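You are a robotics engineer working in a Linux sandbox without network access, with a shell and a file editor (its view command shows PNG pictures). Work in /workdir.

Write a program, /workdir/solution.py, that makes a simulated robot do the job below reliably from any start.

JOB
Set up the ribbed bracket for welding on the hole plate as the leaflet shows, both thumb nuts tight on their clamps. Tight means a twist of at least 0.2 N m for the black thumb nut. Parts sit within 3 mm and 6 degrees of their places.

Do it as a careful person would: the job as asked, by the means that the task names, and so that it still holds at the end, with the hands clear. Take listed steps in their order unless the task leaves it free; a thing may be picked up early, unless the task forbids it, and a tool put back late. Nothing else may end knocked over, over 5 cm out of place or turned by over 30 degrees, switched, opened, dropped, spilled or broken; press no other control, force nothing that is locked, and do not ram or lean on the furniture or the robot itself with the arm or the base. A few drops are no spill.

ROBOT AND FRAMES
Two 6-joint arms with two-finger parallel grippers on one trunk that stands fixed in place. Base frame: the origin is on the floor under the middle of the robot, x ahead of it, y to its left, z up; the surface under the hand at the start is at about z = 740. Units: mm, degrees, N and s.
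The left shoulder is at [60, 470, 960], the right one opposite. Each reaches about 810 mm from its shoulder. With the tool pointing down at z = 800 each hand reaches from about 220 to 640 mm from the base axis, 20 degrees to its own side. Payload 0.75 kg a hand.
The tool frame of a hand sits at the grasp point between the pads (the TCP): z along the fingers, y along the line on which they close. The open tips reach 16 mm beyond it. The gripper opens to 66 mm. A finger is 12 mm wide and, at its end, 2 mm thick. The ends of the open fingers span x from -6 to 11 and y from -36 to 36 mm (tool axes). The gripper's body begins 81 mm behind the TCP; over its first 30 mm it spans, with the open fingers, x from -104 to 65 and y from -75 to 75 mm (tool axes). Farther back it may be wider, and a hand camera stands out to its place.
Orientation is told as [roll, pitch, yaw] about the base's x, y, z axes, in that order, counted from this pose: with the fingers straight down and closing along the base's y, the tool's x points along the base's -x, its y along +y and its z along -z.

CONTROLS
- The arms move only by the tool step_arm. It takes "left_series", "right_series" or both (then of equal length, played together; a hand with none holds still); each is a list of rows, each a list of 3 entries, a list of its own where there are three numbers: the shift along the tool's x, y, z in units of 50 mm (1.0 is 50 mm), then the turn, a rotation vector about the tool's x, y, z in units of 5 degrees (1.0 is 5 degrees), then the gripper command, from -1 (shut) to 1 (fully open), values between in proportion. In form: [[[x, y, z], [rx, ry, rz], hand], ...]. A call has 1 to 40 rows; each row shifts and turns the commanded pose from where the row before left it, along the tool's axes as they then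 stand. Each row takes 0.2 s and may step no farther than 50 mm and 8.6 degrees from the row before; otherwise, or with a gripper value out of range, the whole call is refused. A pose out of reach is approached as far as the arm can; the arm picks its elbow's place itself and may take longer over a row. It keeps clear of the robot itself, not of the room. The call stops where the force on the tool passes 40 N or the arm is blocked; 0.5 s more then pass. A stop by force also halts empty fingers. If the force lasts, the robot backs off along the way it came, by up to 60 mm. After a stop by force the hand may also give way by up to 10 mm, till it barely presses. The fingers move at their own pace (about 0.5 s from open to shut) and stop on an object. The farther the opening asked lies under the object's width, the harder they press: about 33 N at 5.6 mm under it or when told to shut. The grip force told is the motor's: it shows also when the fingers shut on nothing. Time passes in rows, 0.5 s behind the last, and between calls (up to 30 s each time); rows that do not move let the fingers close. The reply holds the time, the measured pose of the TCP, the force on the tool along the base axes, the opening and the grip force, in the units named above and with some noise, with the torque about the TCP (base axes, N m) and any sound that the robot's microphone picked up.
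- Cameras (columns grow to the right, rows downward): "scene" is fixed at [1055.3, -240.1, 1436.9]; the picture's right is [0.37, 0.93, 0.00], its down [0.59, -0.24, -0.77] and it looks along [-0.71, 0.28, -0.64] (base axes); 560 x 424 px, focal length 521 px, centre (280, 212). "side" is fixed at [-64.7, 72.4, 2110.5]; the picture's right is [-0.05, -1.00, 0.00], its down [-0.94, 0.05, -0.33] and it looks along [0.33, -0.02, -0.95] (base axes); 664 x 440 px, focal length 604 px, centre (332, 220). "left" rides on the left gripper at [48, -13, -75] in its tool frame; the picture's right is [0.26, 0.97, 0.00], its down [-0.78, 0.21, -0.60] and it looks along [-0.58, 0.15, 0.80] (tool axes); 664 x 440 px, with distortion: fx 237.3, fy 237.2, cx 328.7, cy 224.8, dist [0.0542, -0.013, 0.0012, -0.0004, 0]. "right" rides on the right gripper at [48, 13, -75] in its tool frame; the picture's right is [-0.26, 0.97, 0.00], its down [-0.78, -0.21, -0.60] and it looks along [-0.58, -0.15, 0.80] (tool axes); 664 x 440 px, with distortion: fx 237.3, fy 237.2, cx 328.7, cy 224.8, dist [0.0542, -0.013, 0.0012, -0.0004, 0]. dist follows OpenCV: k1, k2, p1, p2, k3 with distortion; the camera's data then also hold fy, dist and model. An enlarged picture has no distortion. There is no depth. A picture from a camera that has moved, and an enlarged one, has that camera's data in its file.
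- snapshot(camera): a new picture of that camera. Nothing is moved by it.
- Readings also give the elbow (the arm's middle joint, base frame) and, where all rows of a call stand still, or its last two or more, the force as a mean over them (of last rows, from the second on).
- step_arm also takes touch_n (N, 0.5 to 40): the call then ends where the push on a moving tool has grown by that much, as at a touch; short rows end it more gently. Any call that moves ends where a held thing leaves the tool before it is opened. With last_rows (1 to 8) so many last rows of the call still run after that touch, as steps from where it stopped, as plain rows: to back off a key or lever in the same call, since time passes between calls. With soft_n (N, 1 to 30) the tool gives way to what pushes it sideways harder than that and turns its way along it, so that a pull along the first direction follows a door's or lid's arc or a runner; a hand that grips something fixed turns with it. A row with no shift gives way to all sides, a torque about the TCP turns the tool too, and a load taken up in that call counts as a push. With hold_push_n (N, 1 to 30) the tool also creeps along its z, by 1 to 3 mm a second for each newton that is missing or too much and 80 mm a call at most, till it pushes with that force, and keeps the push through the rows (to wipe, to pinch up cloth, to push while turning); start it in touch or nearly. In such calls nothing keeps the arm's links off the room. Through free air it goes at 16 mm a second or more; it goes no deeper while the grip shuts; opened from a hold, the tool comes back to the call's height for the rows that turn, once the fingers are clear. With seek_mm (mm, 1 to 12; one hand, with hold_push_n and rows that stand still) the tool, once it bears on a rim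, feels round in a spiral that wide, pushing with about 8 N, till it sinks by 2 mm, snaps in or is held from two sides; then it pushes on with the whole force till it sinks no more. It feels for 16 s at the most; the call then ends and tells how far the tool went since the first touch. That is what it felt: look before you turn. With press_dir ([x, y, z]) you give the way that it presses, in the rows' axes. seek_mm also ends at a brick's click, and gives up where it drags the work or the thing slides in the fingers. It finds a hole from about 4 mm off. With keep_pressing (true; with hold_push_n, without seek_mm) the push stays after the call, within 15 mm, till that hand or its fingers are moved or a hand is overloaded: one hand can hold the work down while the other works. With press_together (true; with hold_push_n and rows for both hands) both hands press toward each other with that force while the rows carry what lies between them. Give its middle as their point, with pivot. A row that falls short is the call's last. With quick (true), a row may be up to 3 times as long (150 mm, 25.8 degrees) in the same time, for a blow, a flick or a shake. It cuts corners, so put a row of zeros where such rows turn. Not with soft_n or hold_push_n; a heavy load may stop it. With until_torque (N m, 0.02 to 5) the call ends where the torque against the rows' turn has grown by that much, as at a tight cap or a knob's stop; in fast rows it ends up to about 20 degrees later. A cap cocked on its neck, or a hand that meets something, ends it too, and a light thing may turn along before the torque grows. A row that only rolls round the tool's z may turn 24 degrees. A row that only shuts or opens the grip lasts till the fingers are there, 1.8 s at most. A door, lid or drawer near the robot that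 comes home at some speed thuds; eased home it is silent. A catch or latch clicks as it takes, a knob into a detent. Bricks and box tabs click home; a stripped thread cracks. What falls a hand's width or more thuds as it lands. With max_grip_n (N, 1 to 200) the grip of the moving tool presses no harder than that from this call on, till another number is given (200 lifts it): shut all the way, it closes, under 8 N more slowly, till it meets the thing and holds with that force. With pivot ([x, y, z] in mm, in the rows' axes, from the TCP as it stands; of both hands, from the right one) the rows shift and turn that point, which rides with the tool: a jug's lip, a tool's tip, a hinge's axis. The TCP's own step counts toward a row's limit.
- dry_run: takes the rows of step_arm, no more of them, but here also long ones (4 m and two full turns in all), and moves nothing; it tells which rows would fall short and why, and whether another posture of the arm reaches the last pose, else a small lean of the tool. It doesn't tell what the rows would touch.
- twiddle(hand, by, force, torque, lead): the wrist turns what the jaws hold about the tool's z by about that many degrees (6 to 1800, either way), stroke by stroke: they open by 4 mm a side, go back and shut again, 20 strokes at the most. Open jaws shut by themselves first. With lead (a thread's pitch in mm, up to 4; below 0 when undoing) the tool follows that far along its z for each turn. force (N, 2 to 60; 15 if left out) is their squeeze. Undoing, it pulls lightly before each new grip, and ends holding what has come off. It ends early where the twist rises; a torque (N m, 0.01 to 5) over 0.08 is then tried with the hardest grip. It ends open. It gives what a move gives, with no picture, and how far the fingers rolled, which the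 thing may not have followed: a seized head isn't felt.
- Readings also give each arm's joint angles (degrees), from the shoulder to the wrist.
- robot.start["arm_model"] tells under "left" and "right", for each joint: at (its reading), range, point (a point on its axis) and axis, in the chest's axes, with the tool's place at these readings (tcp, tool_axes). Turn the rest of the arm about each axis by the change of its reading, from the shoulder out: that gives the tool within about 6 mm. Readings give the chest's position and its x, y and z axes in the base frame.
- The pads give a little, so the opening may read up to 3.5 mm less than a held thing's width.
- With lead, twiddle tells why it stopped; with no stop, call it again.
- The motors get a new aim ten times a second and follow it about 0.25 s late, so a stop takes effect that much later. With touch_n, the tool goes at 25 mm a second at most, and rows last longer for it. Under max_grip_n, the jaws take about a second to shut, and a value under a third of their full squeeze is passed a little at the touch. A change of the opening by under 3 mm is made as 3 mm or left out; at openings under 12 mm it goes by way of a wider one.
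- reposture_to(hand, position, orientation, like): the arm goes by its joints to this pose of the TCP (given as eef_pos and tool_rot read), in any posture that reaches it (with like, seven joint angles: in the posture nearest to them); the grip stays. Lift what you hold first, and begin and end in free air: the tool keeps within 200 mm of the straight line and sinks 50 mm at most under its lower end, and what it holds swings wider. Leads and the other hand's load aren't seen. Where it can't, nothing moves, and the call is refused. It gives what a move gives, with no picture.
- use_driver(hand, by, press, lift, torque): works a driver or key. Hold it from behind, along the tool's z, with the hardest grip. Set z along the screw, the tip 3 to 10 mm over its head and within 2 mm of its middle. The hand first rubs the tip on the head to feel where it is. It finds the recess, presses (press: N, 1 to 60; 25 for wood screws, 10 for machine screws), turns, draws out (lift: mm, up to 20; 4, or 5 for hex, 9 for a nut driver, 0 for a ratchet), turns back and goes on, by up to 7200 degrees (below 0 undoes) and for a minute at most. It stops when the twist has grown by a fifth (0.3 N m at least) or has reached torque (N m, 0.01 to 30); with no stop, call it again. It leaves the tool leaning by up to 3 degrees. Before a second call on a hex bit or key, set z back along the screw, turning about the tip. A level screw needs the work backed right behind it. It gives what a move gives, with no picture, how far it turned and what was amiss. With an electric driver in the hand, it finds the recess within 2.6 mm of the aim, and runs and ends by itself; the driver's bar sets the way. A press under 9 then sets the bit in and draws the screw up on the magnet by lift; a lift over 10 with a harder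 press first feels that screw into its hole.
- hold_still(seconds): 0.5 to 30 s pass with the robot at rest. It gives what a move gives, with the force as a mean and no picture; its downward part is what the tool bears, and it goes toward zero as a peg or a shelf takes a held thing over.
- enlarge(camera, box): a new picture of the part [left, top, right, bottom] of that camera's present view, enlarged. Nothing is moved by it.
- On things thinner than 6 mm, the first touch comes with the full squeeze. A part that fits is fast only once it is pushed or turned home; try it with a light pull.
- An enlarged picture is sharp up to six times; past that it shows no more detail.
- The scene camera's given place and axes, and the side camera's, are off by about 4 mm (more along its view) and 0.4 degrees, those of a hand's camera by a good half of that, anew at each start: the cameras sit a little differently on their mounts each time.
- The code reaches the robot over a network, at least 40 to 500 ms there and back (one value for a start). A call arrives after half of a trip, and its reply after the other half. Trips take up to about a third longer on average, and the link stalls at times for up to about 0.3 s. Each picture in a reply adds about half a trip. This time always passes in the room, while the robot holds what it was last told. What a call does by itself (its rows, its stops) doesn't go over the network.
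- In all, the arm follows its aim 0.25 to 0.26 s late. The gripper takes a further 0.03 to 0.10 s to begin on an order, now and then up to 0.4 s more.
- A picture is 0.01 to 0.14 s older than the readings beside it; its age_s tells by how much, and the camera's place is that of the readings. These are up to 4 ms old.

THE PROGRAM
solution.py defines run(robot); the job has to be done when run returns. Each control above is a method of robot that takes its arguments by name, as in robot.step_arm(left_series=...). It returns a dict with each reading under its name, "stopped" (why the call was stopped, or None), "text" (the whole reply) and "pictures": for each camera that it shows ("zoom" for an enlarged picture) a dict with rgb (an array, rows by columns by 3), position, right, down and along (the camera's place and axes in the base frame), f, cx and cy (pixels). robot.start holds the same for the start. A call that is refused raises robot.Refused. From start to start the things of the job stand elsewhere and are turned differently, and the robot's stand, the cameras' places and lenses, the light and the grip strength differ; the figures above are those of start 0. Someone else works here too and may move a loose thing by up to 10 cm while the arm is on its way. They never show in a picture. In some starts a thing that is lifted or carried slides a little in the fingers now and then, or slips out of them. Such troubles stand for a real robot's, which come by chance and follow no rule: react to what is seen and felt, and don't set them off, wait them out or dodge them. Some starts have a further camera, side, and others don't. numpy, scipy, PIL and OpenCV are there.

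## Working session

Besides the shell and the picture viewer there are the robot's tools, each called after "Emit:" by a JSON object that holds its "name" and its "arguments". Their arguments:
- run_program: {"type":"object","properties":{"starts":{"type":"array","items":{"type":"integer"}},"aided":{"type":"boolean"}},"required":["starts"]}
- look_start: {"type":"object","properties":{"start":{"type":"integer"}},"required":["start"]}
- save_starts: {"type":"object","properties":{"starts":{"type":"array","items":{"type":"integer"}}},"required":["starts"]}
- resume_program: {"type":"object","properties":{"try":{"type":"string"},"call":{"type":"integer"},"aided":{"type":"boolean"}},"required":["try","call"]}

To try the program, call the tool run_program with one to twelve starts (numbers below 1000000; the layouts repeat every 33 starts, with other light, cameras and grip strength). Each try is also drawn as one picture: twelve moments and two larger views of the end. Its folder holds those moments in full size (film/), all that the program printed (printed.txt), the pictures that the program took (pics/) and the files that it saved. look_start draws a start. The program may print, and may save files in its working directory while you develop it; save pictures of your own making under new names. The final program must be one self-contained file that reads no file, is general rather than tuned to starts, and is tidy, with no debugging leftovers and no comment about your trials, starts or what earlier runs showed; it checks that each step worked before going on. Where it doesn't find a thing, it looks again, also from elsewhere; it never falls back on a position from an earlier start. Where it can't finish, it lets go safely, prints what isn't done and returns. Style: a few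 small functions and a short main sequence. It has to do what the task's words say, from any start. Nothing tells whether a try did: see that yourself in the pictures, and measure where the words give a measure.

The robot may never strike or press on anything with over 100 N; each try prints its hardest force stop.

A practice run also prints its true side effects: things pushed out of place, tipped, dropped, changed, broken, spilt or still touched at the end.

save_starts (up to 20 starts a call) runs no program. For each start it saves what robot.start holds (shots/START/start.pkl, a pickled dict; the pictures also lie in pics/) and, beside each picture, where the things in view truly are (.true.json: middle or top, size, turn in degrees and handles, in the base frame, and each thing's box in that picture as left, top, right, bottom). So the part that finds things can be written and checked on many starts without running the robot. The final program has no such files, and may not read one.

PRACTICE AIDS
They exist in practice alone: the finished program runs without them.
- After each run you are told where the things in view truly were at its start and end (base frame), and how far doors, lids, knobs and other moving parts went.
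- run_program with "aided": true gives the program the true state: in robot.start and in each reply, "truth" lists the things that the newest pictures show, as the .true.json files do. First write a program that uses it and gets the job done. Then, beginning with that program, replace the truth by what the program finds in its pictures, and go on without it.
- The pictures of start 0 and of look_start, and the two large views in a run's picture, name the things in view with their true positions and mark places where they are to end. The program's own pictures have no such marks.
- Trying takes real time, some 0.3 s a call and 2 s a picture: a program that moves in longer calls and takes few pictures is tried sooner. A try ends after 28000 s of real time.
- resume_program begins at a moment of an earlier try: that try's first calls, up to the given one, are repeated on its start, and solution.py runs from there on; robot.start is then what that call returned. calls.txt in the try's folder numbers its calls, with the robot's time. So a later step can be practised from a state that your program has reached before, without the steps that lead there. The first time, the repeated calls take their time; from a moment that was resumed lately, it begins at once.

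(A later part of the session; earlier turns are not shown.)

```bash
cd /workdir; cat src/c_vision.py src/d_arm.py
```

```text
# ---------------------------------------------------------------- pictures and model fitting

BINS = 8
RANDOM = np.random.default_rng(1)


class View:
    """An undistorted picture, where it was taken from, and which of it the robot's blocks (sets of corners) hide."""

    def __init__(self, picture, pose, blocks=()):
        self.rgb, self.pose = picture["rgb"], pose
        self.f, self.centre = picture["f"], np.array([picture["cx"], picture["cy"]]) - 0.5
        self.image = cv2.GaussianBlur(np.log(self.rgb.astype(np.float32) + 30), (0, 0), 0.9)
        self.clear, self.maps = self.mask(blocks, 2 + int(self.f / 80)), {}

    def mask(self, blocks, rim):
        """A picture of 0 where the blocks are, with a rim of so many pixels, and of 1 elsewhere."""
        mask = np.pad(np.ones(np.subtract(self.rgb.shape[:2], 6), np.uint8), 3)
        for corners in blocks:
            if apply(inv(self.pose), corners)[:, 2].min() > 5:
                hull = cv2.convexHull(self.pixels(corners).astype(np.int32))
                cv2.polylines(cv2.fillConvexPoly(mask, hull, 0), [hull], True, 0, rim)
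        return mask

    def pixels(self, points):
        local = apply(inv(self.pose), points)
        return local[..., :2] / np.maximum(local[..., 2:], 1.0) * self.f + self.centre

    def index(self, pixels):
        rows, cols = self.clear.shape
        return (pixels[..., 1] + 0.5).clip(0, rows - 1).astype(int), (pixels[..., 0] + 0.5).clip(0, cols - 1).astype(int)

    def sees(self, points):
        return self.clear[self.index(self.pixels(points))] > 0

    def colours(self, points):
        return np.exp(self.image[self.index(self.pixels(points))]) - 29

    def scale(self, point):
        """Pixels to the mm."""
        return self.f / norm(point - self.pose[:3, 3])

    def edge_map(self, slack):
        """For each direction, how clear an edge lies within slack pixels: 0 to 255."""
        if 0 not in self.maps:
            dx, dy = cv2.Sobel(self.image, -1, 1, 0) / 8, cv2.Sobel(self.image, -1, 0, 1) / 8
            xx, xy, yy = (cv2.GaussianBlur((a * b).mean(2), (0, 0), 0.8) for a, b in ((dx, dx), (dx, dy), (dy, dy)))
            power = np.sqrt(np.hypot(xx - yy, 2 * xy))
            sharp = np.maximum(power - cv2.GaussianBlur(power, (0, 0), 2.5) - 0.4 * np.median(power), 0)
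            twice = np.arctan2(2 * xy, xx - yy)
            clarity = 255 * sharp / (sharp + 0.006) * self.clear
            self.maps[0] = [(clarity * np.maximum(np.cos(twice - 2 * np.pi * k / BINS), 0) ** 2).astype(np.uint8) for k in range(BINS)]
        if slack not in self.maps:
            disc = cv2.getStructuringElement(cv2.MORPH_ELLIPSE, (2 * slack - 1,) * 2)
            self.maps[slack] = np.stack([cv2.GaussianBlur(cv2.dilate(m, disc), (0, 0), 0.6 * slack) for m in self.maps[0]])
        return self.maps[slack]

    def nearest_edges(self, pixels, normals, reach):
        """Offset along the normal to the nearest edge, and that edge's strength from 0 to 1."""
        steps = np.arange(-reach - 4, reach + 4.1, 0.5)
        lines = pixels[:, None] + steps[:, None] * normals[:, None]
        across = normals[:, None, ::-1] * [1, -1]
        profile = sum(cv2.remap(self.image, (lines + k * across).astype(np.float32), None, cv2.INTER_LINEAR,
                                borderMode=cv2.BORDER_REPLICATE) for k in (-1.5, 0, 1.5)) / 3
        slope = np.sqrt(((profile[:, 2:] - profile[:, :-2]) ** 2).mean(2))
        left, mid, right = slope[:, 6:-8], slope[:, 7:-7], slope[:, 8:-6]
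        sharp = np.maximum(mid - np.minimum(slope[:, 1:-13], slope[:, 13:-1]) - 0.002, 0)
        strength = sharp / (sharp + 0.008) * ((mid >= left) & (mid > right))
        offsets = steps[8:-8] + 0.25 * (left - right) / np.minimum(left - 2 * mid + right, -1e-9)
        best = np.argmax(strength * np.exp(-(steps[8:-8] / reach) ** 2), axis=1)
        rows = np.arange(len(pixels))
        return offsets[rows, best].clip(-reach, reach), strength[rows, best]


def visible_edges(view, bodies, others=(), most=1200):
    """Points, pixels and picture normals of those edges of the bodies (shape, pose) that the view should show."""
    eye, found = view.pose[:3, 3], []
    for shape, pose in bodies:
        edges, local_eye = shape.edges, apply(inv(pose), eye)
        sight = local_eye - edges[:, :3]
        first, second = (sight * edges[:, 6:9]).sum(1) > 0, (sight * edges[:, 9:12]).sum(1) > 0
        edges = edges[np.where(edges[:, 12] > 0, first | second, first ^ second)]
        lifted = edges[:, :3] + 0.3 * unit(edges[:, 6:9] + edges[:, 9:12])
        found.append(np.c_[apply(pose, edges[:, :3]), edges[:, 3:6] @ pose[:3, :3].T, apply(pose, lifted)])
    found = np.vstack(found)
    pixels = view.pixels(found[:, :3])
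    along = view.pixels(found[:, :3] + found[:, 3:6]) - pixels
    length = norm(along, axis=1)
    keep = np.flatnonzero((view.clear[view.index(pixels)] > 0) & (RANDOM.random(len(found)) < length / min(1.5, np.median(length))))
    keep = thinned(keep, 2 * most)
    for shape, pose in [*bodies, *others]:
        keep = keep[~shape.hides(pose, found[keep, 6:], eye)]
    keep = thinned(keep, most)
    return found[keep, :3], pixels[keep], unit(along[keep])[:, ::-1] * [1, -1]


def thinned(items, most):
    return items[np.linspace(0, len(items) - 1, min(most, len(items))).astype(int)]


def direction_bins(normals):
    return np.round(np.arctan2(normals[..., 1], normals[..., 0]) / np.pi * BINS).astype(int) % BINS


def pixel_rates(view, points, about, spread):
    """How the points' pixels move with each column of spread, a step (shift, rotation vector) of one sigma."""
    moves = spread[:3].T + np.cross(np.radians(spread[3:].T), (points - about)[:, None])
    return (view.pixels(points[:, None] + 0.01 * moves) - view.pixels(points)[:, None]) / 0.01


def search_steps(view, pixels, normals, rates):
    """The few steps, in sigmas, that lay the most edge samples on edges: a coarse-to-fine random search."""
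    size, bins = rates.shape[1], direction_bins(normals)
    flat = rates.transpose(1, 0, 2).reshape(size, -1).astype(np.float32)
    metric = flat @ flat.T / len(pixels)
    width = np.sqrt(np.trace(metric))
    steps = np.vstack([np.zeros(size), RANDOM.normal(size=(int(np.clip(6 * width ** 2, 200, 2500)), size)) * 1.2])
    for slack in [s for s in (13, 8, 5, 3, 2, 1) if s <= max(2.0, width / 2.5)]:
        for _ in range(2):
            spots = pixels.astype(np.float32) + (steps.astype(np.float32) @ flat).reshape(len(steps), -1, 2)
            scores = view.edge_map(slack)[(bins, *view.index(spots))].mean(1) / 255 - 0.004 * (steps ** 2).sum(1)
            best = distinct(steps[np.argsort(-scores)[:250]], metric, slack, 8)
            jitter = np.linalg.cholesky(inv(metric * size / slack ** 2 + 2 * np.eye(size)))
            steps = np.vstack([best, *(b + RANDOM.normal(size=(70, size)) @ jitter.T for b in best)])
    return best[:3]


def distinct(steps, metric, apart, count):
    kept = []
    while len(steps) and len(kept) < count:
        kept.append(steps[0])
        away = steps - steps[0]
        steps = steps[((away @ metric) * away).sum(1) > apart ** 2]
    return np.array(kept)


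class Fit:
    """A step in sigmas of a spread, the weight (inverse covariance) that backs it, and the share of edges confirmed."""

    def __init__(self, about, spread, step=np.zeros(6), weight=np.eye(6), score=0.0, count=0):
        self.about, self.spread, self.step, self.weight, self.score, self.count = about, spread, step, weight, score, count
        self.motion = motion(spread @ step, about)


def share_confirmed(pixels, normals, confirmed):
    """The mean over edge samples: edges that fall together count once, and it takes edges that run in all directions."""
    weights = 1 / cKDTree(pixels).query_ball_point(pixels, max(3, 24 * norm(pixels.std(0)) / len(pixels)), return_length=True)
    share, facing = np.average(confirmed, weights=weights), (circle(2)[:20:3] @ normals.T) ** 4 * weights / weights.sum()
    return min(share, 0.2 + ((facing @ confirmed + 0.03 * share) / (facing.sum(1) + 0.03)).min())


def settle_fit(view, bodies, others, about, spread, step):
    """Least squares on the nearest edges, from the given step in sigmas."""
    for reach in (3.0, 2.0):
        moved = motion(spread @ step, about)
        points, _, normals = visible_edges(view, [(shape, moved @ pose) for shape, pose in bodies], others)
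        if len(points) < 12:
            return Fit(about, spread)
        points = apply(inv(moved), points)
        for _ in range(3):
            now = apply(motion(spread @ step, about), points)
            offsets, strength = view.nearest_edges(view.pixels(now), normals, reach)
            rates = (pixel_rates(view, now, about + spread[:3] @ step, spread) * normals[:, None]).sum(2)
            trust = strength / (1 + (offsets / (0.35 * reach)) ** 2) ** 2 * min(1, 300 / len(points))
            weight = (rates.T * trust) @ rates + np.eye(6)
            step = step + np.linalg.solve(weight, (rates.T * trust) @ offsets - step)
    score = share_confirmed(view.pixels(now), normals, strength * np.exp(-offsets ** 2))
    return Fit(about, spread, step, weight, score - 0.002 * step @ step, len(points))


def fit(view, bodies, about, spread, others=()):
    """Move the bodies as one, within the doubt given as spread about a point, till their edges lie on the picture's."""
    points, pixels, normals = visible_edges(view, bodies, others, most=200)
    if len(points) < 12:
        return Fit(about, spread)
    steps = search_steps(view, pixels, normals, pixel_rates(view, points, about, spread))
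    return max((settle_fit(view, bodies, others, about, spread, step) for step in steps), key=lambda f: f.score)


def fused(fits):
    """What fits of the same thing in different views tell together."""
    weight = sum(f.weight - np.eye(6) for f in fits) + np.eye(6)
    step = np.linalg.solve(weight, sum(f.weight @ f.step for f in fits))
    return Fit(fits[0].about, fits[0].spread, step, weight, np.mean([f.score for f in fits]), sum(f.count for f in fits))


def sweep(view, shape, attitudes, spots, cell):
    """Lay the shape in each attitude on each of the spots, a cell apart; the best (score, pose) of each neighbourhood."""
    tiles = spots[:, :2] // (30 + shape.radius) @ [1000, 1]
    found = []
    for tile in np.unique(tiles):
        near = spots[tiles == tile]
        centre = near.mean(0)
        edge_map = view.edge_map(min((2, 3, 5, 8, 13), key=lambda s: abs(s - 0.7 * cell * view.scale(centre))))
        options = []
        for attitude in attitudes:
            points, _, normals = visible_edges(view, [(shape, shift(*centre) @ attitude)], most=80)
            if len(points) >= 12:
                bins, index = direction_bins(normals), view.index(view.pixels(points + (near - centre)[:, None]))
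                scores = (edge_map[(bins, *index)] - 0.4 * edge_map[(bins - BINS // 2, *index)]).mean(1) / 255
                options.append((scores.max(), shift(*near[scores.argmax()]) @ attitude))
        found += sorted(options, key=lambda option: -option[0])[:2]
    return sorted(found, key=lambda option: -option[0])


def grid(low, high, cell, z=0.0):
    x, y = np.meshgrid(*(np.arange(a, b, cell) for a, b in zip(low, high)))
    return np.c_[x.ravel(), y.ravel(), np.full(x.size, z)]


def camera_pose(picture):
    return frame(Rotation.from_matrix(np.c_[picture["right"], picture["down"], picture["along"]]).as_matrix(), picture["position"])


def picture_of(robot, camera, pose, points):
    """An enlarged picture that takes in the points, from the camera that stands at the pose."""
    lens, local = robot.start["pictures"][camera], apply(inv(pose), points)
    size = np.array(lens["rgb"].shape[1::-1])
    pixels = (local[:, :2] / np.maximum(local[:, 2:], 1.0) * lens["f"] * 1.02 + [lens["cx"], lens["cy"]]).clip(0, size)
    half = size / 2 * np.clip(((np.ptp(pixels, axis=0) + 16) / size).max(), 1 / 6, 1)
    centre = np.clip((pixels.min(0) + pixels.max(0)) / 2, half, size - half)
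    return robot.enlarge(camera=camera, box=[round(v) for v in (*(centre - half), *(centre + half))])["pictures"]["zoom"]


# ---------------------------------------------------------------- the arms

UPPER_ARM, FOREARM = 305.8, 300.0
AXES, LINKS = (2, 1, 1, 0, 1, 0), (0, 0, UPPER_ARM, FOREARM, 0, 0)
HAND = frame([[0, 0, 1], [0, 1, 0], [-1, 0, 0]], (199.8, 0, 0))
JOINT_LOW, JOINT_HIGH = np.array([-110, -150, 19, -135, 11, -162]), np.array([110, -9.5, 152, 135, 119, 162])
JOINT_EASE = np.array([10, 10, 40, 50, 22, 30])
PARKED = np.array([0.0, -100, 105, 0, 85, 0])
MASSES = [(1, 200, 0.8), (2, 170, 0.7), (5, 80, 0.8)]  # link, mm along it, kg
BALLS = np.array([(1, x, 0, 0, 55) for x in range(60, 310, 60)] + [(2, x, 0, 0, 42) for x in range(50, 301, 50)]
                 + [(6, 0, 0, -2, 37), (6, 0, 0, -150, 48), (6, -75, 0, -112, 46)]
                 + [(6, 0, y, z, 42) for y in (-36, 36) for z in (-48, -90)])  # link, place on it, radius
SAG = np.array([0, 0.15, 0.135, 0.9, 0.5, 0])  # degrees per N m of the arm's own weight
GIVE = np.array([1.3, 0.28, 0.15, 1.0, 1.0, 5.5])  # degrees per N m of load
FRICTION = np.array([0.14, 0.15, 0.33, 0.12, 0.13, 0.07])  # degrees by which a joint trails
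FRICTION_RISE = np.array([0, 0.09, 0, 0, 0, 0])  # more of them per N m
MODEL_DOUBT = np.r_[8, 8, 8, 0.15, 0.15, 0.6, [2.0] * 6, 0, 0.05, 0.08, 0.15, 0.15, 0, 2, 2, 2, 0.4, 0.4, 0.4]
LOCAL_DOUBT = np.r_[[0.4] * 3, [0.12] * 3]


def chain(q):
    """The frames of the six joints and of the tool, from the shoulder."""
    frames = [SAME]
    for axis, link, degrees in zip(AXES, LINKS, np.moveaxis(q, -1, 0)):
        frames.append(frames[-1] @ shift(link, 0, 0) @ turn(axis, degrees))
    return np.stack([*frames[1:], frames[-1] @ HAND], -3)


def joints_for(tool):
    """The inverse of chain; out of reach the elbow comes out straight."""
    wrist = tool @ inv(HAND)
    x, y, z = np.moveaxis(wrist[..., :3, 3], -1, 0)
    reach = np.sqrt(x * x + y * y + z * z).clip(10, UPPER_ARM + FOREARM - 0.01)
    lift = np.arctan2(z, np.hypot(x, y)) + np.arccos((UPPER_ARM ** 2 + reach ** 2 - FOREARM ** 2) / (2 * UPPER_ARM * reach))
    bend = np.arccos((reach ** 2 - UPPER_ARM ** 2 - FOREARM ** 2) / (2 * UPPER_ARM * FOREARM))
    waist = np.arctan2(y, x)
    m = turn(1, np.degrees(lift - bend)) @ turn(2, -np.degrees(waist)) @ wrist
    return np.degrees(np.stack([waist, -lift, bend, np.arctan2(m[..., 1, 0], -m[..., 2, 0]),
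                                np.arccos(m[..., 0, 0].clip(-1, 1)), np.arctan2(m[..., 0, 1], m[..., 0, 2])], -1))


def torques(q, load):
    """Gravity's torques on the joints in N m: of the arm's own weight, and of a load in kg at the tool."""
    frames = chain(q)
    levers = np.stack([np.cross(UP, frames[..., k, :3, axis]) for k, axis in enumerate(AXES)], -2) * -0.00981

    def weight_at(link, along):
        point = frames[..., link, :3, 3] + along * frames[..., link, :3, 0]
        return ((point[..., None, :] - frames[..., :6, :3, 3]) * levers).sum(-1) * (np.arange(6) <= link)
    return sum(kg * weight_at(link, along) for link, along, kg in MASSES), load * weight_at(6, 0)


def strain(q):
    """How awkward a posture is: 0 at ease, endless beyond the joints' useful range."""
    room = np.minimum(q - JOINT_LOW, JOINT_HIGH - q)
    return np.where((room < 0).any(-1), np.inf, 3 * (ramp(-room, -JOINT_EASE, 0) ** 2).sum(-1))


def within_range(q):
    """Postures cut back to the joints' range; an arm that is too straight keeps its aim."""
    missing = (JOINT_LOW[2] - 2 - q[..., 2:3]).clip(0)
    return (q + missing * [0, -0.5, 1, 0, -0.5, 0]).clip(JOINT_LOW - 2, JOINT_HIGH + 2)


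def stairs(start, path, straight):
    """A path in pieces such that, where the elbow is straighter than given, it waits while the shoulder rises.

    If it bent at the same time, the friction of the two joints would read as a blow on the tool.
    """
    steps = np.diff(path, axis=0, prepend=[start])
    hard, pieces = (steps[:, 1] < -0.01) & (steps[:, 2] > 0.01) & (path[:, 2] < straight), []
    for rows in np.split(np.arange(len(path)), np.flatnonzero(np.diff(hard)) + 1):
        piece, before = path[rows], path[rows[0]] - steps[rows[0]]
        if hard[rows[0]]:
            pieces.append(piece + np.outer(piece[:, 2] - before[2], [0, 0, -1, 0, np.cos(np.radians(before[3])), 0]))
            piece = paced(np.array([pieces[-1][-1], piece[-1]]), 20)
        pieces.append(piece)
    return pieces


def paced(path, pace):
    """A path of the joints cut into rows of at most pace mm, with a gentle start and stop."""
    tools = chain(path)[:, 6]
    steps = inv(tools[:-1]) @ tools[1:]
    rows = np.maximum(norm(steps[:, :3, 3], axis=1) / pace, norm(rotvec(steps[:, :3, :3]), axis=1) / 7.5)
    lengths = np.r_[0, np.cumsum(rows + 1e-9)]
    count = min(int(lengths[-1]) + 3, int(3 * lengths[-1]) + 1)
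    speeds = np.minimum(np.minimum(np.arange(count), np.arange(count)[::-1]) + 1, 3)
    return np.stack([np.interp(np.cumsum(speeds) / speeds.sum() * lengths[-1], lengths, joint) for joint in path.T], 1)


def between(start, end, shares):
    step = gap(start, end)
    return np.array([frame(rot(share * step[3:]) @ start[:3, :3], start[:3, 3] + share * step[:3]) for share in shares])


class Arm:
    """One arm: a model of where its tool truly is, and a controller that allows for its sag and friction."""

    def __init__(self, robot, name):
        self.robot, self.name, self.side = robot, name, 1 if name == "left" else -1
        self.shoulder = shift(60, 470 * self.side, 960)
        self.base = shift(-500, 0, -765)
        self.command = self.part = self.grasp = self.hold = self.first_hold = self.other = None
        self.errors, self.covariance = np.zeros(30), np.diag(np.r_[MODEL_DOUBT, LOCAL_DOUBT] ** 2)
        self.trim, self.opening, self.load = np.zeros(6), OPEN, 0.0
        self.read(robot.start)
        self.checked_at, self.in_step = self.q, False
        self.mount = self.told_mount = inv(self.reading) @ camera_pose(robot.start["pictures"][name])

    def call(self, control, **arguments):
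        """Use one of the robot's controls and take both arms' readings from the reply."""
        try:
            reply = getattr(self.robot, control)(**arguments)
        except self.robot.Refused as refusal:
            raise Mishap(f"the {self.name} arm refused a move: {refusal}")
        self.read(reply)
        self.other.read(reply)
        short = "out of reach" in reply["text"]
        if reply["stopped"] or short:
            self.command = self.shoulder @ chain(self.q - SAG * torques(self.q, 0)[0])[6]
            self.trim, self.in_step = np.zeros(6), False
        for arm in (self, self.other):
            if arm.part and arm.width < arm.grasp.width / 2 - 0.5:
                part = arm.forget_part()
                part.lose()
                raise Mishap(f"the {part.kind.name} slipped out of the fingers")
        if short:
            raise Mishap(f"the {self.name} arm cannot reach there")
        if reply["stopped"]:
            raise Halt(f"the {self.name} arm was stopped: {reply['stopped']}")

    def take_part(self, part, hold):
        self.part, self.hold, self.first_hold = part, hold, hold

    def forget_part(self):
        """Note that the held part is now on its own, where the hand has it."""
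        part, self.part, self.load = self.part, None, 0.0
        part.pose = self.pose @ self.hold
        return part

    def read(self, reply):
        axes = Rotation.from_euler("xyz", reply[self.name + "_tool_rot"], degrees=True).as_matrix()
        self.reading = frame(axes, reply[self.name + "_eef_pos"]) @ DOWN
        self.q = joints_for(inv(self.shoulder) @ self.reading)
        self.width, self.force = reply[self.name + "_gripper_width"], np.array(reply[self.name + "_contact_force"])
        self.twist = reply[self.name + "_torque"][2]

    def bends(self, q, errors):
        return errors[6:12] + errors[12:18] * sum(torques(q, self.load))

    def frames(self, q, errors=None):
        """Where the joints and the tool truly are at these readings."""
        errors = self.errors if errors is None else errors
        frames = motion(errors[:6]) @ self.base @ self.shoulder @ chain(q + self.bends(q, errors))
        frames[..., 6, :, :] = frames[..., 6, :, :] @ motion(errors[18:24] + errors[24:])
        return frames

    @property
    def pose(self):
        return self.frames(self.q)[6]

    def solve(self, tool):
        """The readings at which the tool truly has this pose."""
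        errors = self.errors
        true = joints_for(inv(motion(errors[:6]) @ self.base @ self.shoulder) @ tool @ inv(motion(errors[18:24] + errors[24:])))
        q = true - self.bends(true - errors[6:12], errors)
        return np.where(true[..., 2:3] < 5, true, q)

    def balls(self, q):
        """Centres and radii of balls that cover the arm and what it holds."""
        held = apply(self.hold, thinned(self.part.kind.shape.corners, 16)) if self.part else []
        balls = np.vstack([BALLS, *((6, *point, 12) for point in held)])
        frames = self.frames(q)[..., balls[:, 0].astype(int), :3, :]
        return (frames @ np.c_[balls[:, 1:4], np.ones(len(balls))][..., None])[..., 0], balls[:, 4]

    def blocks(self):
        """Sets of corners that cover the gripper and the forearm."""
        pose, cube = self.pose, 36 * np.array(list(itertools.product((-1, 1), repeat=3)))
        return ([apply(pose, corners + [0, side * self.width / 2, 0]) for corners, side in BLOCKS]
                + [centre + cube for centre in self.balls(self.q)[0][:11]])

    def picture(self, points):
        return picture_of(self.robot, self.name, self.pose @ self.mount, points)

    def find_fingertips(self):
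        """Learn how the camera truly sits on the hand, from its own open fingertips."""
        tips = Fingertips()
        view = View(self.picture(apply(self.pose, tips.edges[:, :3] * 1.2)), self.told_mount)
        found = fit(view, [(tips, SAME)], self.told_mount[:3, 3], doubt(2.5, 0.25))
        note("fingertips", self.name, found, view, [(tips, SAME)])  #D
        self.mount = inv(found.motion) @ self.told_mount
        return found.score > 0.6

    def sighting(self, errors, camera):
        """The step by which the world would seem moved, seen from the camera's pose, if the model had these errors."""
        return gap(SAME, camera @ inv(self.frames(self.q, errors)[6] @ self.mount))

    def sighting_rates(self, errors, camera):
        here = self.sighting(errors, camera)
        return np.array([self.sighting(errors + nudge, camera) - here for nudge in np.eye(30) * 0.01]).T / 0.01

    def register(self, view, bodies, others=(), least=0.4):
        """Fit the known bodies in the view; if they are there, correct the view's pose and the arm's model."""
        fade = np.r_[np.ones(24), [np.exp(-norm(self.q - self.checked_at) / 25)] * 6]
        start, covariance = self.errors * fade, self.covariance * np.outer(fade, fade)
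        covariance[24:, 24:] += np.diag(LOCAL_DOUBT ** 2 * (1.1 - fade[24:] ** 2))
        rates = self.sighting_rates(start, view.pose)
        spread = 1.5 * np.linalg.cholesky(rates @ covariance @ rates.T)
        found = fit(view, bodies, np.zeros(3), spread, others)
        note("register", self.name, found, view, bodies, others)  #D
        if found.score < least or found.count < 60:
            return False
        errors, noise = start, spread @ inv(found.weight) @ spread.T
        for _ in range(3):
            rates = self.sighting_rates(errors, view.pose)
            gain = covariance @ rates.T @ inv(rates @ covariance @ rates.T + noise)
            errors = start + gain @ (spread @ found.step - self.sighting(errors, view.pose) + rates @ (errors - start))
        self.errors, self.covariance, self.checked_at = errors, covariance - gain @ rates @ covariance, self.q
        view.pose = inv(found.motion) @ view.pose
        return True

    def reposture(self, q):
        """Go to a posture through free air; after that the commanded pose is known, unless the move was stopped."""
        self.command, self.trim, self.in_step = self.shoulder @ chain(self.neutral(q))[6], np.zeros(6), True
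        angles = Rotation.from_matrix((self.command @ DOWN)[:3, :3]).as_euler("xyz", degrees=True)
        like = np.insert(q * [-self.side, 1, 1, -self.side, 1, -self.side] + [0, 78.8, 11.2, 0, 0, 0], 2, 0)
        with suppress(Halt):
            self.call("reposture_to", hand=self.name, position=self.command[:3, 3].tolist(), orientation=angles.tolist(), like=like.tolist())

    def neutral(self, q, press=0.0):
        """The order that balances the arm at q, pressing down with so many newtons."""
        own, load = torques(q, self.load - press / 9.81)
        return q - SAG * own - GIVE * load

    def order(self, aims):
        """Send the arm through these joint orders, a row each."""
        rows, grip = [], float(2 * self.opening / OPEN - 1)
        for aim in self.shoulder @ chain(np.array(aims))[:, 6]:
            aim = motion(self.trim, aim[:3, 3]) @ aim
            step = gap(SAME, inv(self.command) @ aim)
            for pose in between(self.command, aim, np.linspace(0, 1, int(max(norm(step[:3]) / 49, norm(step[3:]) / 8.5)) + 2)[1:]):
                step, self.command = gap(SAME, inv(self.command) @ pose), pose
                rows.append([(step[:3] / 50).tolist(), (step[3:] / 5).tolist(), grip])
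        for first in range(0, len(rows), 40):
            self.call("step_arm", **{self.name + "_series": rows[first:first + 40]})

    def stirred(self, path):
        """For each joint, how surely it has to move to follow a path."""
        return np.tanh((abs(path - self.q).max(0) / 0.1) ** 3)

    def lead(self, path, press=0.0):
        """Lead the joints along a path, ahead of them by their friction.

        While the shoulder raises a load, an idle elbow leans into its friction the same way, or the load would read far too large.
        """
        ways = np.tanh(np.diff(path, axis=0, prepend=[self.q]) / 0.02)
        ways[-1] = np.tanh((path[-1] - (path[-4] if len(path) > 3 else self.q)) / 0.02)
        friction = FRICTION + FRICTION_RISE * abs(sum(torques(path, self.load)))
        ways *= self.stirred(path)
        if self.load > 0.15:
            ways[(ways[:, 1] < -0.5) & (ways[:, 2] < 0.5) & (path[:, 2] < 55), 2] = -1 if self.in_step else -1.6
        aims = self.neutral(path, press) + friction * ways
        self.order([*aims, aims[-1]])

    def learn(self, aim, stirred):
        """Trim later orders by a share of what the joints that moved through free air have missed their aim by."""
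        miss = (aim - self.q).clip(-2, 2)
        step = (miss - (0.6 if self.in_step else 0.3) * miss.clip(-1, 1)) * stirred
        self.trim = self.trim + gap(*chain(np.array([self.q, self.q + step]))[:, 6])

    def follow(self, path, free=True):
        """Go along a path of the joints, more gently after a stop; in free air, learn from where they land."""
        before = self.q  #D
        stirred = self.stirred(path)
        for stops in range(4):
            try:
                for piece in stairs(self.q, path, 44 + 15 * stops):
                    self.lead(piece)
                break
            except Halt:
                if stops == 3:
                    raise
                path = paced(np.vstack([self.q, path[norm(path - self.q, axis=1).argmin():]]), 15 - 5 * stops)
        trace(self, before, path, free)  #D
        if free:
            self.learn(path[-1], stirred)

    def line(self, start, end):
        return self.solve(between(start, end, np.linspace(0, 1, 12)))

    def move(self, tool, pace=30.0, free=True):
        """Move the tool in a straight line."""
        path = self.line(self.pose, tool)
        if abs(path - path.clip(JOINT_LOW, JOINT_HIGH)).max() > 6:
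            raise Mishap(f"the {self.name} arm cannot reach there")
        self.follow(paced(path, pace), free)

    def settle(self, tool, points, sideways, upward, free=True):
        """Nudge the tool till the points on it are that near their places; tells the miss as a share of that."""
        for tries_left in (3, 2, 1, 0):
            misses = abs(apply(tool, points) - apply(self.pose, points))
            miss = max(norm(misses[:, :2], axis=1).max() / sideways, misses[:, 2].max() / upward)
            note("settle", self.name, tries_left, miss, gap(self.pose, tool))  #D
            if miss < 1 or not tries_left:
                return miss
            self.move(tool, 10, free)

    def relax(self):
        """Stay, with no more push on the joints than bears the arm and its load."""
        self.order([self.neutral(self.q)])

    def grip(self, opening):
        """Set the opening, and wait till the fingers are there or have met something."""
        self.opening, before = opening, self.width
        for _ in range(3):
            with suppress(Halt):
                if abs(self.width - opening) > 2:
                    self.call("step_arm", **{self.name + "_series": [[[0, 0, 0], [0, 0, 0], float(2 * opening / OPEN - 1)]]})
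                if abs(self.width - before) > 1:
                    return
```

```bash
cd /workdir; cat src/e_cell.py src/f_find.py
```

```text
# ---------------------------------------------------------------- the work cell: room, ways and viewpoints

SIGHT = unit(np.array([-0.3, 0, 1]))  # a ray of the hand's camera that passes well clear of the fingers
ATTITUDES = (turn(2, np.arange(0, 360, 15))[:, None, None] @ turn(1, np.arange(1, 82, 10))[:, None]
             @ turn(2, np.arange(0, 360, 30)) @ DOWN).reshape(-1, 4, 4)
ROBOT_STAND = [(0, 0, 368, 2000, 835), (60, 470, 270, 260, 870), (60, -470, 270, 260, 870)]  # base frame: x, y, sizes, top
BULGES = [np.array([0, -lift - 0.55 * pull, 0.5 * lift + pull, 0, 0.5 * lift - 0.45 * pull, 0])
          for lift in (0, 10, 22) for pull in (0, 15, 40)]


class Relief:
    """The heights of all that stands on the table, on a grid of 1 mm; loose things may reach up to the floor anywhere."""
    LOW, SIZE, MARGINS = np.array([-460, -620]), np.array([800, 1240]), (0, 2, 4, 7, 12)

    def __init__(self, bodies, base, floor):
        heights = np.full(self.SIZE, TABLE, np.float32)
        stand = [(*apply(base, (x, y, 0))[:2], length, width, top + base[2, 3] - TABLE) for x, y, length, width, top in ROBOT_STAND]
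        for x, y, length, width, height in FURNITURE + stand:
            (x0, x1), (y0, y1) = self.index(outline(length, width, 0, x, y)[[2, 0]])
            heights[x0:x1 + 1, y0:y1 + 1] = TABLE + height
        for shape, pose in bodies:
            points = apply(pose, shape.solid)
            np.maximum.at(heights, self.index(points), points[:, 2] + 0.2)
        self.levels = [cv2.morphologyEx(heights, cv2.MORPH_CLOSE, np.ones((3, 3)))]
        for grow in np.diff(self.MARGINS):
            self.levels.append(cv2.dilate(self.levels[-1], cv2.getStructuringElement(cv2.MORPH_ELLIPSE, (2 * grow + 1,) * 2)))
        self.wide = np.maximum(cv2.dilate(heights, np.ones((81, 81))), floor)

    def index(self, points):
        return tuple(np.moveaxis((points[..., :2] - self.LOW + 0.5).clip(0, self.SIZE - 1).astype(int), -1, 0))

    def height(self, points, level=0):
        return self.levels[level][self.index(points)]

    def room(self, points):
        """How far each point is from the nearest thing, up to 12 mm; below zero inside one."""
        index, inner = self.index(points), (-np.inf, *self.MARGINS)
        return np.min([np.maximum(points[..., 2] - level[index], least + 0.9) for level, least in zip(self.levels, inner)], 0).clip(None, 12)

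    def too_low(self, centres, radii):
        """By how much balls must rise to pass safely over everything."""
        return (self.wide[self.index(centres)] + radii + 3 - centres[..., 2]).max(-1).clip(0)


def into_leaflet(centres, radii=0.0):
    """How deep balls reach into the space where the leaflet may lean."""
    x, y, z = np.moveaxis(centres, -1, 0)
    return (np.min([(x - 160) * 0.866 - (z - TABLE) * 0.5, 300 - abs(y), 260 - z], 0) + radii).max(-1).clip(0)


class Cell:
    """The two arms and all that is known of the parts."""

    def __init__(self, robot):
        self.robot, self.arms = robot, [Arm(robot, "left"), Arm(robot, "right")]
        self.arms[0].other, self.arms[1].other = self.arms[::-1]
        self.parts = [Part(kind) for kind, places in LEAFLET for _ in places]
        self.phantoms = {}

    def lying(self, *but):
        """The parts that are known to lie or stand somewhere."""
        return [part for part in self.parts if part.pose is not None and part not in (*but, *(arm.part for arm in self.arms))]

    def fixture(self, *but):
        return [(HOLE_PLATE, SAME)] + [part.body for part in self.lying(*but) if part.place is not None]

    def bodies(self, *but):
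        return [(HOLE_PLATE, SAME)] + [part.body for part in self.lying(*but)]

    def rule_out(self, part):
        """Give up the belief that a part lies where it was seen."""
        self.phantoms.setdefault(part.kind, []).append(part.pose)
        part.lose()

    def relief(self, *but, also=()):
        floor = TABLE + max((part.kind.height for part in self.parts if part.place is None), default=0)
        return Relief([*self.bodies(*but), *also], motion(self.arms[0].errors[:6]) @ self.arms[0].base, floor)

    def too_near(self, arm, q):
        """By how much postures of an arm come too near the other arm."""
        (centres, radii), (others, other_radii) = arm.balls(q), arm.other.balls(arm.other.q)
        return (radii[:, None] + other_radii + 20 - norm(centres[..., None, :] - others, axis=-1)).max((-1, -2)).clip(0)

    def way(self, arm, tool):
        """Paths up, across and down to a pose of the tool, no higher over things than need be."""
        relief, shares = self.relief(), np.linspace(0, 1, 41)[:, None]
        arcs = within_range(arm.q + shares * (arm.solve(tool) - arm.q) + np.sin(np.pi * shares) * np.array(BULGES)[:, None])
        balls = arm.balls(arcs)
        too_low = relief.too_low(*balls)
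        best = np.argmin((too_low / 200 + into_leaflet(*balls) + self.too_near(arm, arcs)).sum(1) + norm(BULGES, axis=1))
        tools = arm.frames(arcs[best])[:, 6]
        along = np.r_[0, np.cumsum(norm(np.diff(tools[:, :3, 3], axis=0), axis=1))]
        tools[:, 2, 3] += (too_low[best] - 0.6 * abs(along - along[:, None])).max(1)
        return [within_range(path) for path in (arm.line(arm.pose, tools[0]), arm.solve(tools), arm.line(tools[-1], tool))]

    def rise(self, arm):
        """Lift a hand clear of everything, and make sure of its commanded pose."""
        rise = self.way(arm, arm.pose)[0]
        arm.follow(paced(rise, 15), free=False)
        if not arm.in_step:
            arm.reposture(rise[-1])

    def travel(self, arm, tool, polite=False):
        """Bring the tool to a pose; the other arm is parked first, unless this one is to be polite."""
        if not polite:
            self.park(arm.other)
        if not arm.in_step:
            self.rise(arm)
        arm.follow(np.vstack([paced(path, 45 if arm.part is None else 30) for path in self.way(arm, tool)]))

    def park(self, arm):
        if abs(arm.q - PARKED).max() > 3:
            self.travel(arm, arm.frames(PARKED)[6], polite=True)

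    def viewpoint(self, arm, target, distances, dislike):
        """A pose of the tool from which its camera sees the target, or None; dislike(rays, postures) ranks them."""
        tools, rays = np.repeat(ATTITUDES, len(distances), 0), np.repeat(ATTITUDES[:, :3, :3] @ SIGHT, len(distances), 0)
        further = np.tile(distances, len(ATTITUDES))
        tools[:, :3, 3] = target - tools[:, :3, :3] @ arm.mount[:3, 3] - further[:, None] * rays
        q = arm.solve(tools)
        cost = strain(q) + dislike(rays, q) + abs(further - distances[0]) / 60 + abs(q - arm.q).max(1) / 60
        best = np.argsort(cost)[:min(np.isfinite(cost).sum(), 600)]
        balls = arm.balls(q[best])
        clear = self.relief().too_low(*balls) + into_leaflet(balls[0], balls[1] + 15) + self.too_near(arm, q[best]) == 0
        return tools[best[clear][0]] if clear.any() else None

    def look(self, arm, points):
        """A view of the points from where the hand is."""
        picture = arm.picture(points)
        return View(picture, arm.pose @ arm.mount, arm.blocks()[:len(FINGER_BLOCKS)] + arm.other.blocks())

    def go_and_look(self, arm, points, distances, dislike):
        self.park(arm.other)
        tool = self.viewpoint(arm, points.mean(0), distances, dislike)
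        if tool is None:
            return None
        try:
            self.travel(arm, tool)
        except Mishap:
            self.rise(arm)
            return None
        return self.look(arm, points)


def looking_down(rays, q):
    return angle(rays, -UP) / 10


def looking_along(way, roll=None):
    return lambda rays, q: angle(rays, unit(np.array(way))) / 8 + (0 if roll is None else abs(q[:, 5] - roll) / 20)


# ---------------------------------------------------------------- finding the station and learning the arms

def station_views(cell, area):
    """Views in the base frame and how far off they may be: from the fixed cameras first, then from the hands."""
    for camera in ("scene", "side"):
        if camera in cell.robot.start["pictures"]:
            pose = camera_pose(cell.robot.start["pictures"][camera])
            yield View(picture_of(cell.robot, camera, pose, area), pose), doubt(6, (0.5, 0.5, 3))
    for arm in cell.arms:
        view = cell.go_and_look(arm, apply(arm.base, area), (420, 480), looking_down)
        cell.park(arm)
        if view:
            view.pose = inv(arm.base) @ view.pose
            yield view, doubt(15, 3)


def find_station(cell):
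    """Find the hole plate roughly, and so the station's frame."""
    spots = grid((380, -220), (660, 180), 8, 765)
    for view, spread in station_views(cell, np.c_[outline(420, 690, 0, 520, -20), [765] * 4]):
        guesses = [pose for _, pose in sweep(view, HOLE_PLATE, turn(2, np.arange(-12, 13, 4)), spots, 8)[:4]]
        found, guess = max(((fit(view, [(HOLE_PLATE, g)], g[:3, 3], spread), g) for g in guesses), key=lambda pair: pair[0].score)
        note("station", "", found, view, [(HOLE_PLATE, guess)])  #D
        if found.score > 0.42:
            pose = found.motion @ guess
            for arm in cell.arms:
                arm.base = inv(shift(*pose[:3, 3]) @ turn(2, rotvec(pose[:3, :3])[2]))
            return
    raise Mishap("the hole plate was not found")


def calibrate(cell, arm):
    """Learn the arm's errors by looking at the hole plate from several sides."""
    side, seen = -arm.side, 0
    looks = [((0.2, 0.2 * side, -1), None, 300), ((0.3, 0.3 * side, -1), 80 * side, 240), ((0.4, side, -0.7), None, 330),
             ((1, 0.1 * side, -0.8), -70 * side, 260), ((0.1, 0.5 * side, -1), -150 * side, 230),
             ((0.5, 0.5 * side, -1), None, 200), ((0.3, 0, -1), None, 380), ((0, 0.6 * side, -1), None, 380)]
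    for way, roll, distance in looks:
        distances = (distance, distance + 60, distance + 120) if seen else (360, 420)
        view = cell.go_and_look(arm, HOLE_PLATE.corners * (1.05 if seen else 1.3), distances, looking_along(way, roll))
        seen += bool(view and arm.register(view, cell.fixture()))
        if seen == 6:
            break
    if seen < 3:
        raise Mishap(f"the {arm.name} hand's camera does not make out the hole plate")


def wake_up(cell):
    for arm in cell.arms:
        arm.reposture(PARKED)
        arm.grip(OPEN)
        for waist in (10, 20, -10, 0):
            if arm.find_fingertips():
                break
            arm.reposture(PARKED + [waist * arm.side, 0, 0, 0, -waist, 0])
    find_station(cell)


def survey_views(cell, arm):
    """Views from above, till nearly all of the arm's half of the table has been seen twice."""
    spots = grid(*TABLE_AREA, 20, TABLE + 10)
    spots = spots[(arm.side * spots[:, 1] > 0) & (into_leaflet(spots[:, None] - [50, 0, 0]) == 0)]
    patches, nearness = spots[:, None] + np.c_[circle(24)[::10], np.zeros(4)], np.exp(-(norm(spots - spots[:, None], axis=2) / 90) ** 2)
    owed = np.where((abs(spots[:, 1]) < 480) & (spots[:, 0] < 220), 2, 1)
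    while (need := nearness @ owed.clip(0) ** 2).max() > 11:
        target = np.argmax(need * RANDOM.uniform(0.9, 1, len(spots)))
        view = cell.go_and_look(arm, np.c_[outline(240, 240), np.zeros(4)] + spots[target], (330, 400, 480), looking_down)
        owed -= (nearness[target] > 0.9) | (view.sees(patches).all(1) if view else nearness[target] > 0.6)
        if view:
            yield view


# ---------------------------------------------------------------- finding the parts

PASSES = (True, 0.53), (True, 0.4), (False, 0.28)  # whether a part has to lie apart from known things, and the score it needs


def has_tint(colours, tint):
    red, green, blue = np.moveaxis(np.log(colours + 8), -1, 0)
    warm, yellow = red - green, green - blue
    grey = warm + yellow < 0.2
    return {"brass": yellow - warm > np.where(green > 5.45, 0.11, 0.2), "copper": (warm > 0.3) | (green > 5.35) & (yellow > 0.06),
            "orange": warm > 0.32, "steel": grey & (green > 4.0), "black": grey & (green < 5.0)}[tint]


def resting_doubt(kind, pose, sideways):
    """How far a part that was seen to rest in a pose may be from it."""
    upright = spins_freely(kind, pose) or kind.name in RACK_SLOTS and pose[2, 2] > 0.95
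    turns = (0.6, 0.6, 0.01 if spins_freely(kind, pose) else 1.5) if upright else (4, 4, 1.5 * sideways)
    return doubt((sideways, sideways, 1.5 if upright else 1 + kind.shape.radius / 25), turns)


def usualness(pose):
    return 1 if pose[2, 2] > 0.9 else 0.87


def shows(view, kind, pose):
    return view.sees(apply(pose, thinned(kind.shape.solid, 80))).mean() > 0.55


def stands_out(view, kind, pose):
    """From 0.4 to 1: how well the part's colour fills its outline, and ends there."""
    inside, middle = apply(pose, thinned(kind.shape.solid, 80)), apply(pose, kind.shape.middle)
    rim = apply(pose, kind.shape.corners)
    rim = rim[cv2.convexHull(view.pixels(rim).astype(np.float32), returnPoints=False)[:, 0]]
    outward = unit(np.cross(np.cross(middle - view.pose[:3, 3], rim - middle), middle - view.pose[:3, 3]))
    filled, spilled = (has_tint(view.colours(p[view.sees(p)]), kind.tint).sum() / max(view.sees(p).sum(), 1) for p in (inside, rim + 4 * outward))
    return 0.4 + 0.6 * min(filled / 0.8, 1) * (1 - 0.6 * spilled)


def guesses(view, kind, relief, area, known):
    """The most likely poses of a kind of part in a view; given blocks around the known things, only those apart from them."""
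    small = kind.shape.radius < 50
    spots = grid(*area, 3 if small else 6)
    heights = relief.height(spots, 1)
    spots[:, 2] = heights if small else np.maximum(heights - 4, TABLE + 6)
    spots, found = spots[view.sees(spots) & ((heights < TABLE + 12) | (not known))], []

    def around(centres, diameter):
        return centres[:, None] + np.c_[circle(diameter)[::5], np.zeros(8)]
    for rest in kind.rests:
        likely, middle = spots, apply(rest, kind.shape.middle)
        if usualness(rest) < 1:
            likely = likely[(relief.height(around(likely, 24)) > likely[:, 2:] - 3).all(1)]
        likely = likely[has_tint(view.colours(around(likely + middle, 12 if small else 40)), kind.tint).sum(1) >= 5]
        if known and small:
            likely = likely[view.mask(known, 3)[view.index(view.pixels(likely + middle))] > 0]
        elif known:
            likely = likely[has_tint(view.colours(around(likely + middle, 110)), kind.tint).sum(1) <= 6]
        yaws = [0] if spins_freely(kind, rest) else np.arange(0, 360, 15) if small else np.arange(0, 180, 7.5)
        best = [option for option in sweep(view, kind.shape, turn(2, yaws) @ rest, likely, 3 if small else 6) if shows(view, kind, option[1])]
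        found += [(score * usualness(pose) * stands_out(view, kind, pose) ** 2, pose, view) for score, pose in best[:10]]
    return found


def judge(views, kind, pose, others):
    """How well the views that show a part confirm it in a pose, and that pose as they see it."""
    middle, body = apply(pose, kind.shape.middle), [(kind.shape, pose)]
    showing = [view for view in views if shows(view, kind, pose)]
    fits = [fit(view, body, middle, doubt(2, 0.3), others) for view in showing]
    weights = [min(f.count, 150) for f in fits]
    if sum(weights) < 25:
        return 0, pose
    scores = [f.score * stands_out(view, kind, f.motion @ pose) for f, view in zip(fits, showing)]
    return usualness(pose) * np.dot(scores, weights) / (sum(weights) + 12), fused(fits).motion @ pose


def ruled_out(cell, kind, pose):
    """Whether a pose is taken by something else, or has been looked at closely in vain."""
    inside = apply(pose, thinned(kind.shape.solid, 200))
    return (any(max(misfit(kind, pose, phantom)) < 9 for phantom in cell.phantoms.get(kind, []))
            or any((shape.distance(apply(inv(there), inside)) < 0).mean() > 0.15 for shape, there in cell.bodies()))


def shortlist(cell, kind, ranked):
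    """Of guesses in their order, the few poses that fit best; no spot gets more than four tries."""
    fits, tried = [], np.zeros((0, 3))
    for _, pose, view in ranked:
        middle = apply(pose, kind.shape.middle)
        if len(fits) < 18 and (norm(tried - middle, axis=1) < 0.8 * kind.shape.radius).sum() < 4 and not ruled_out(cell, kind, pose):
            found, tried = fit(view, [(kind.shape, pose)], middle, resting_doubt(kind, pose, 3.5)), np.vstack([tried, middle])
            fits.append((found.score * usualness(pose) * stands_out(view, kind, found.motion @ pose), found.motion @ pose))
    return [pose for score, pose in sorted(fits, key=lambda pair: -pair[0])[:9] if score > 0.22]


def identify(cell, kind, views, area, apart, least, hints=()):
    """Give the lost parts of a kind the poses at which the views show such parts; hints are poses worth a try."""
    lost = sorted((part for part in cell.parts if part.kind is kind and part.pose is None), key=lambda part: -part.failures)
    if not lost:
        return
    relief, anywhere = cell.relief(), not (kind.name in RACK_SLOTS and apart)
    known = [*FURNITURE_BLOCKS * (kind.tint in ("steel", "black")), LEAFLET_BLOCK, *(apply(pose, shape.corners) for shape, pose in cell.bodies())] * apart
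    ranked = sorted((guess for view in views if anywhere for guess in guesses(view, kind, relief, area, known)), key=lambda guess: -guess[0])
    options = [judge(views, kind, pose, cell.bodies()) for pose in (*RACK_SLOTS.get(kind.name, []), *hints)]
    for part in lost:
        options += [judge(views, kind, pose, cell.bodies()) for pose in shortlist(cell, kind, ranked)]
        options = sorted((option for option in options if not ruled_out(cell, kind, option[1])), key=lambda option: -option[0])
        for score, pose in options:  #D
            note("option", kind.name, score, apply(pose, kind.shape.middle), pose[:3, 2])  #D
        if not options or options[0][0] < (least if anywhere else 0.22):
            return
        part.pose = options[0][1]
```

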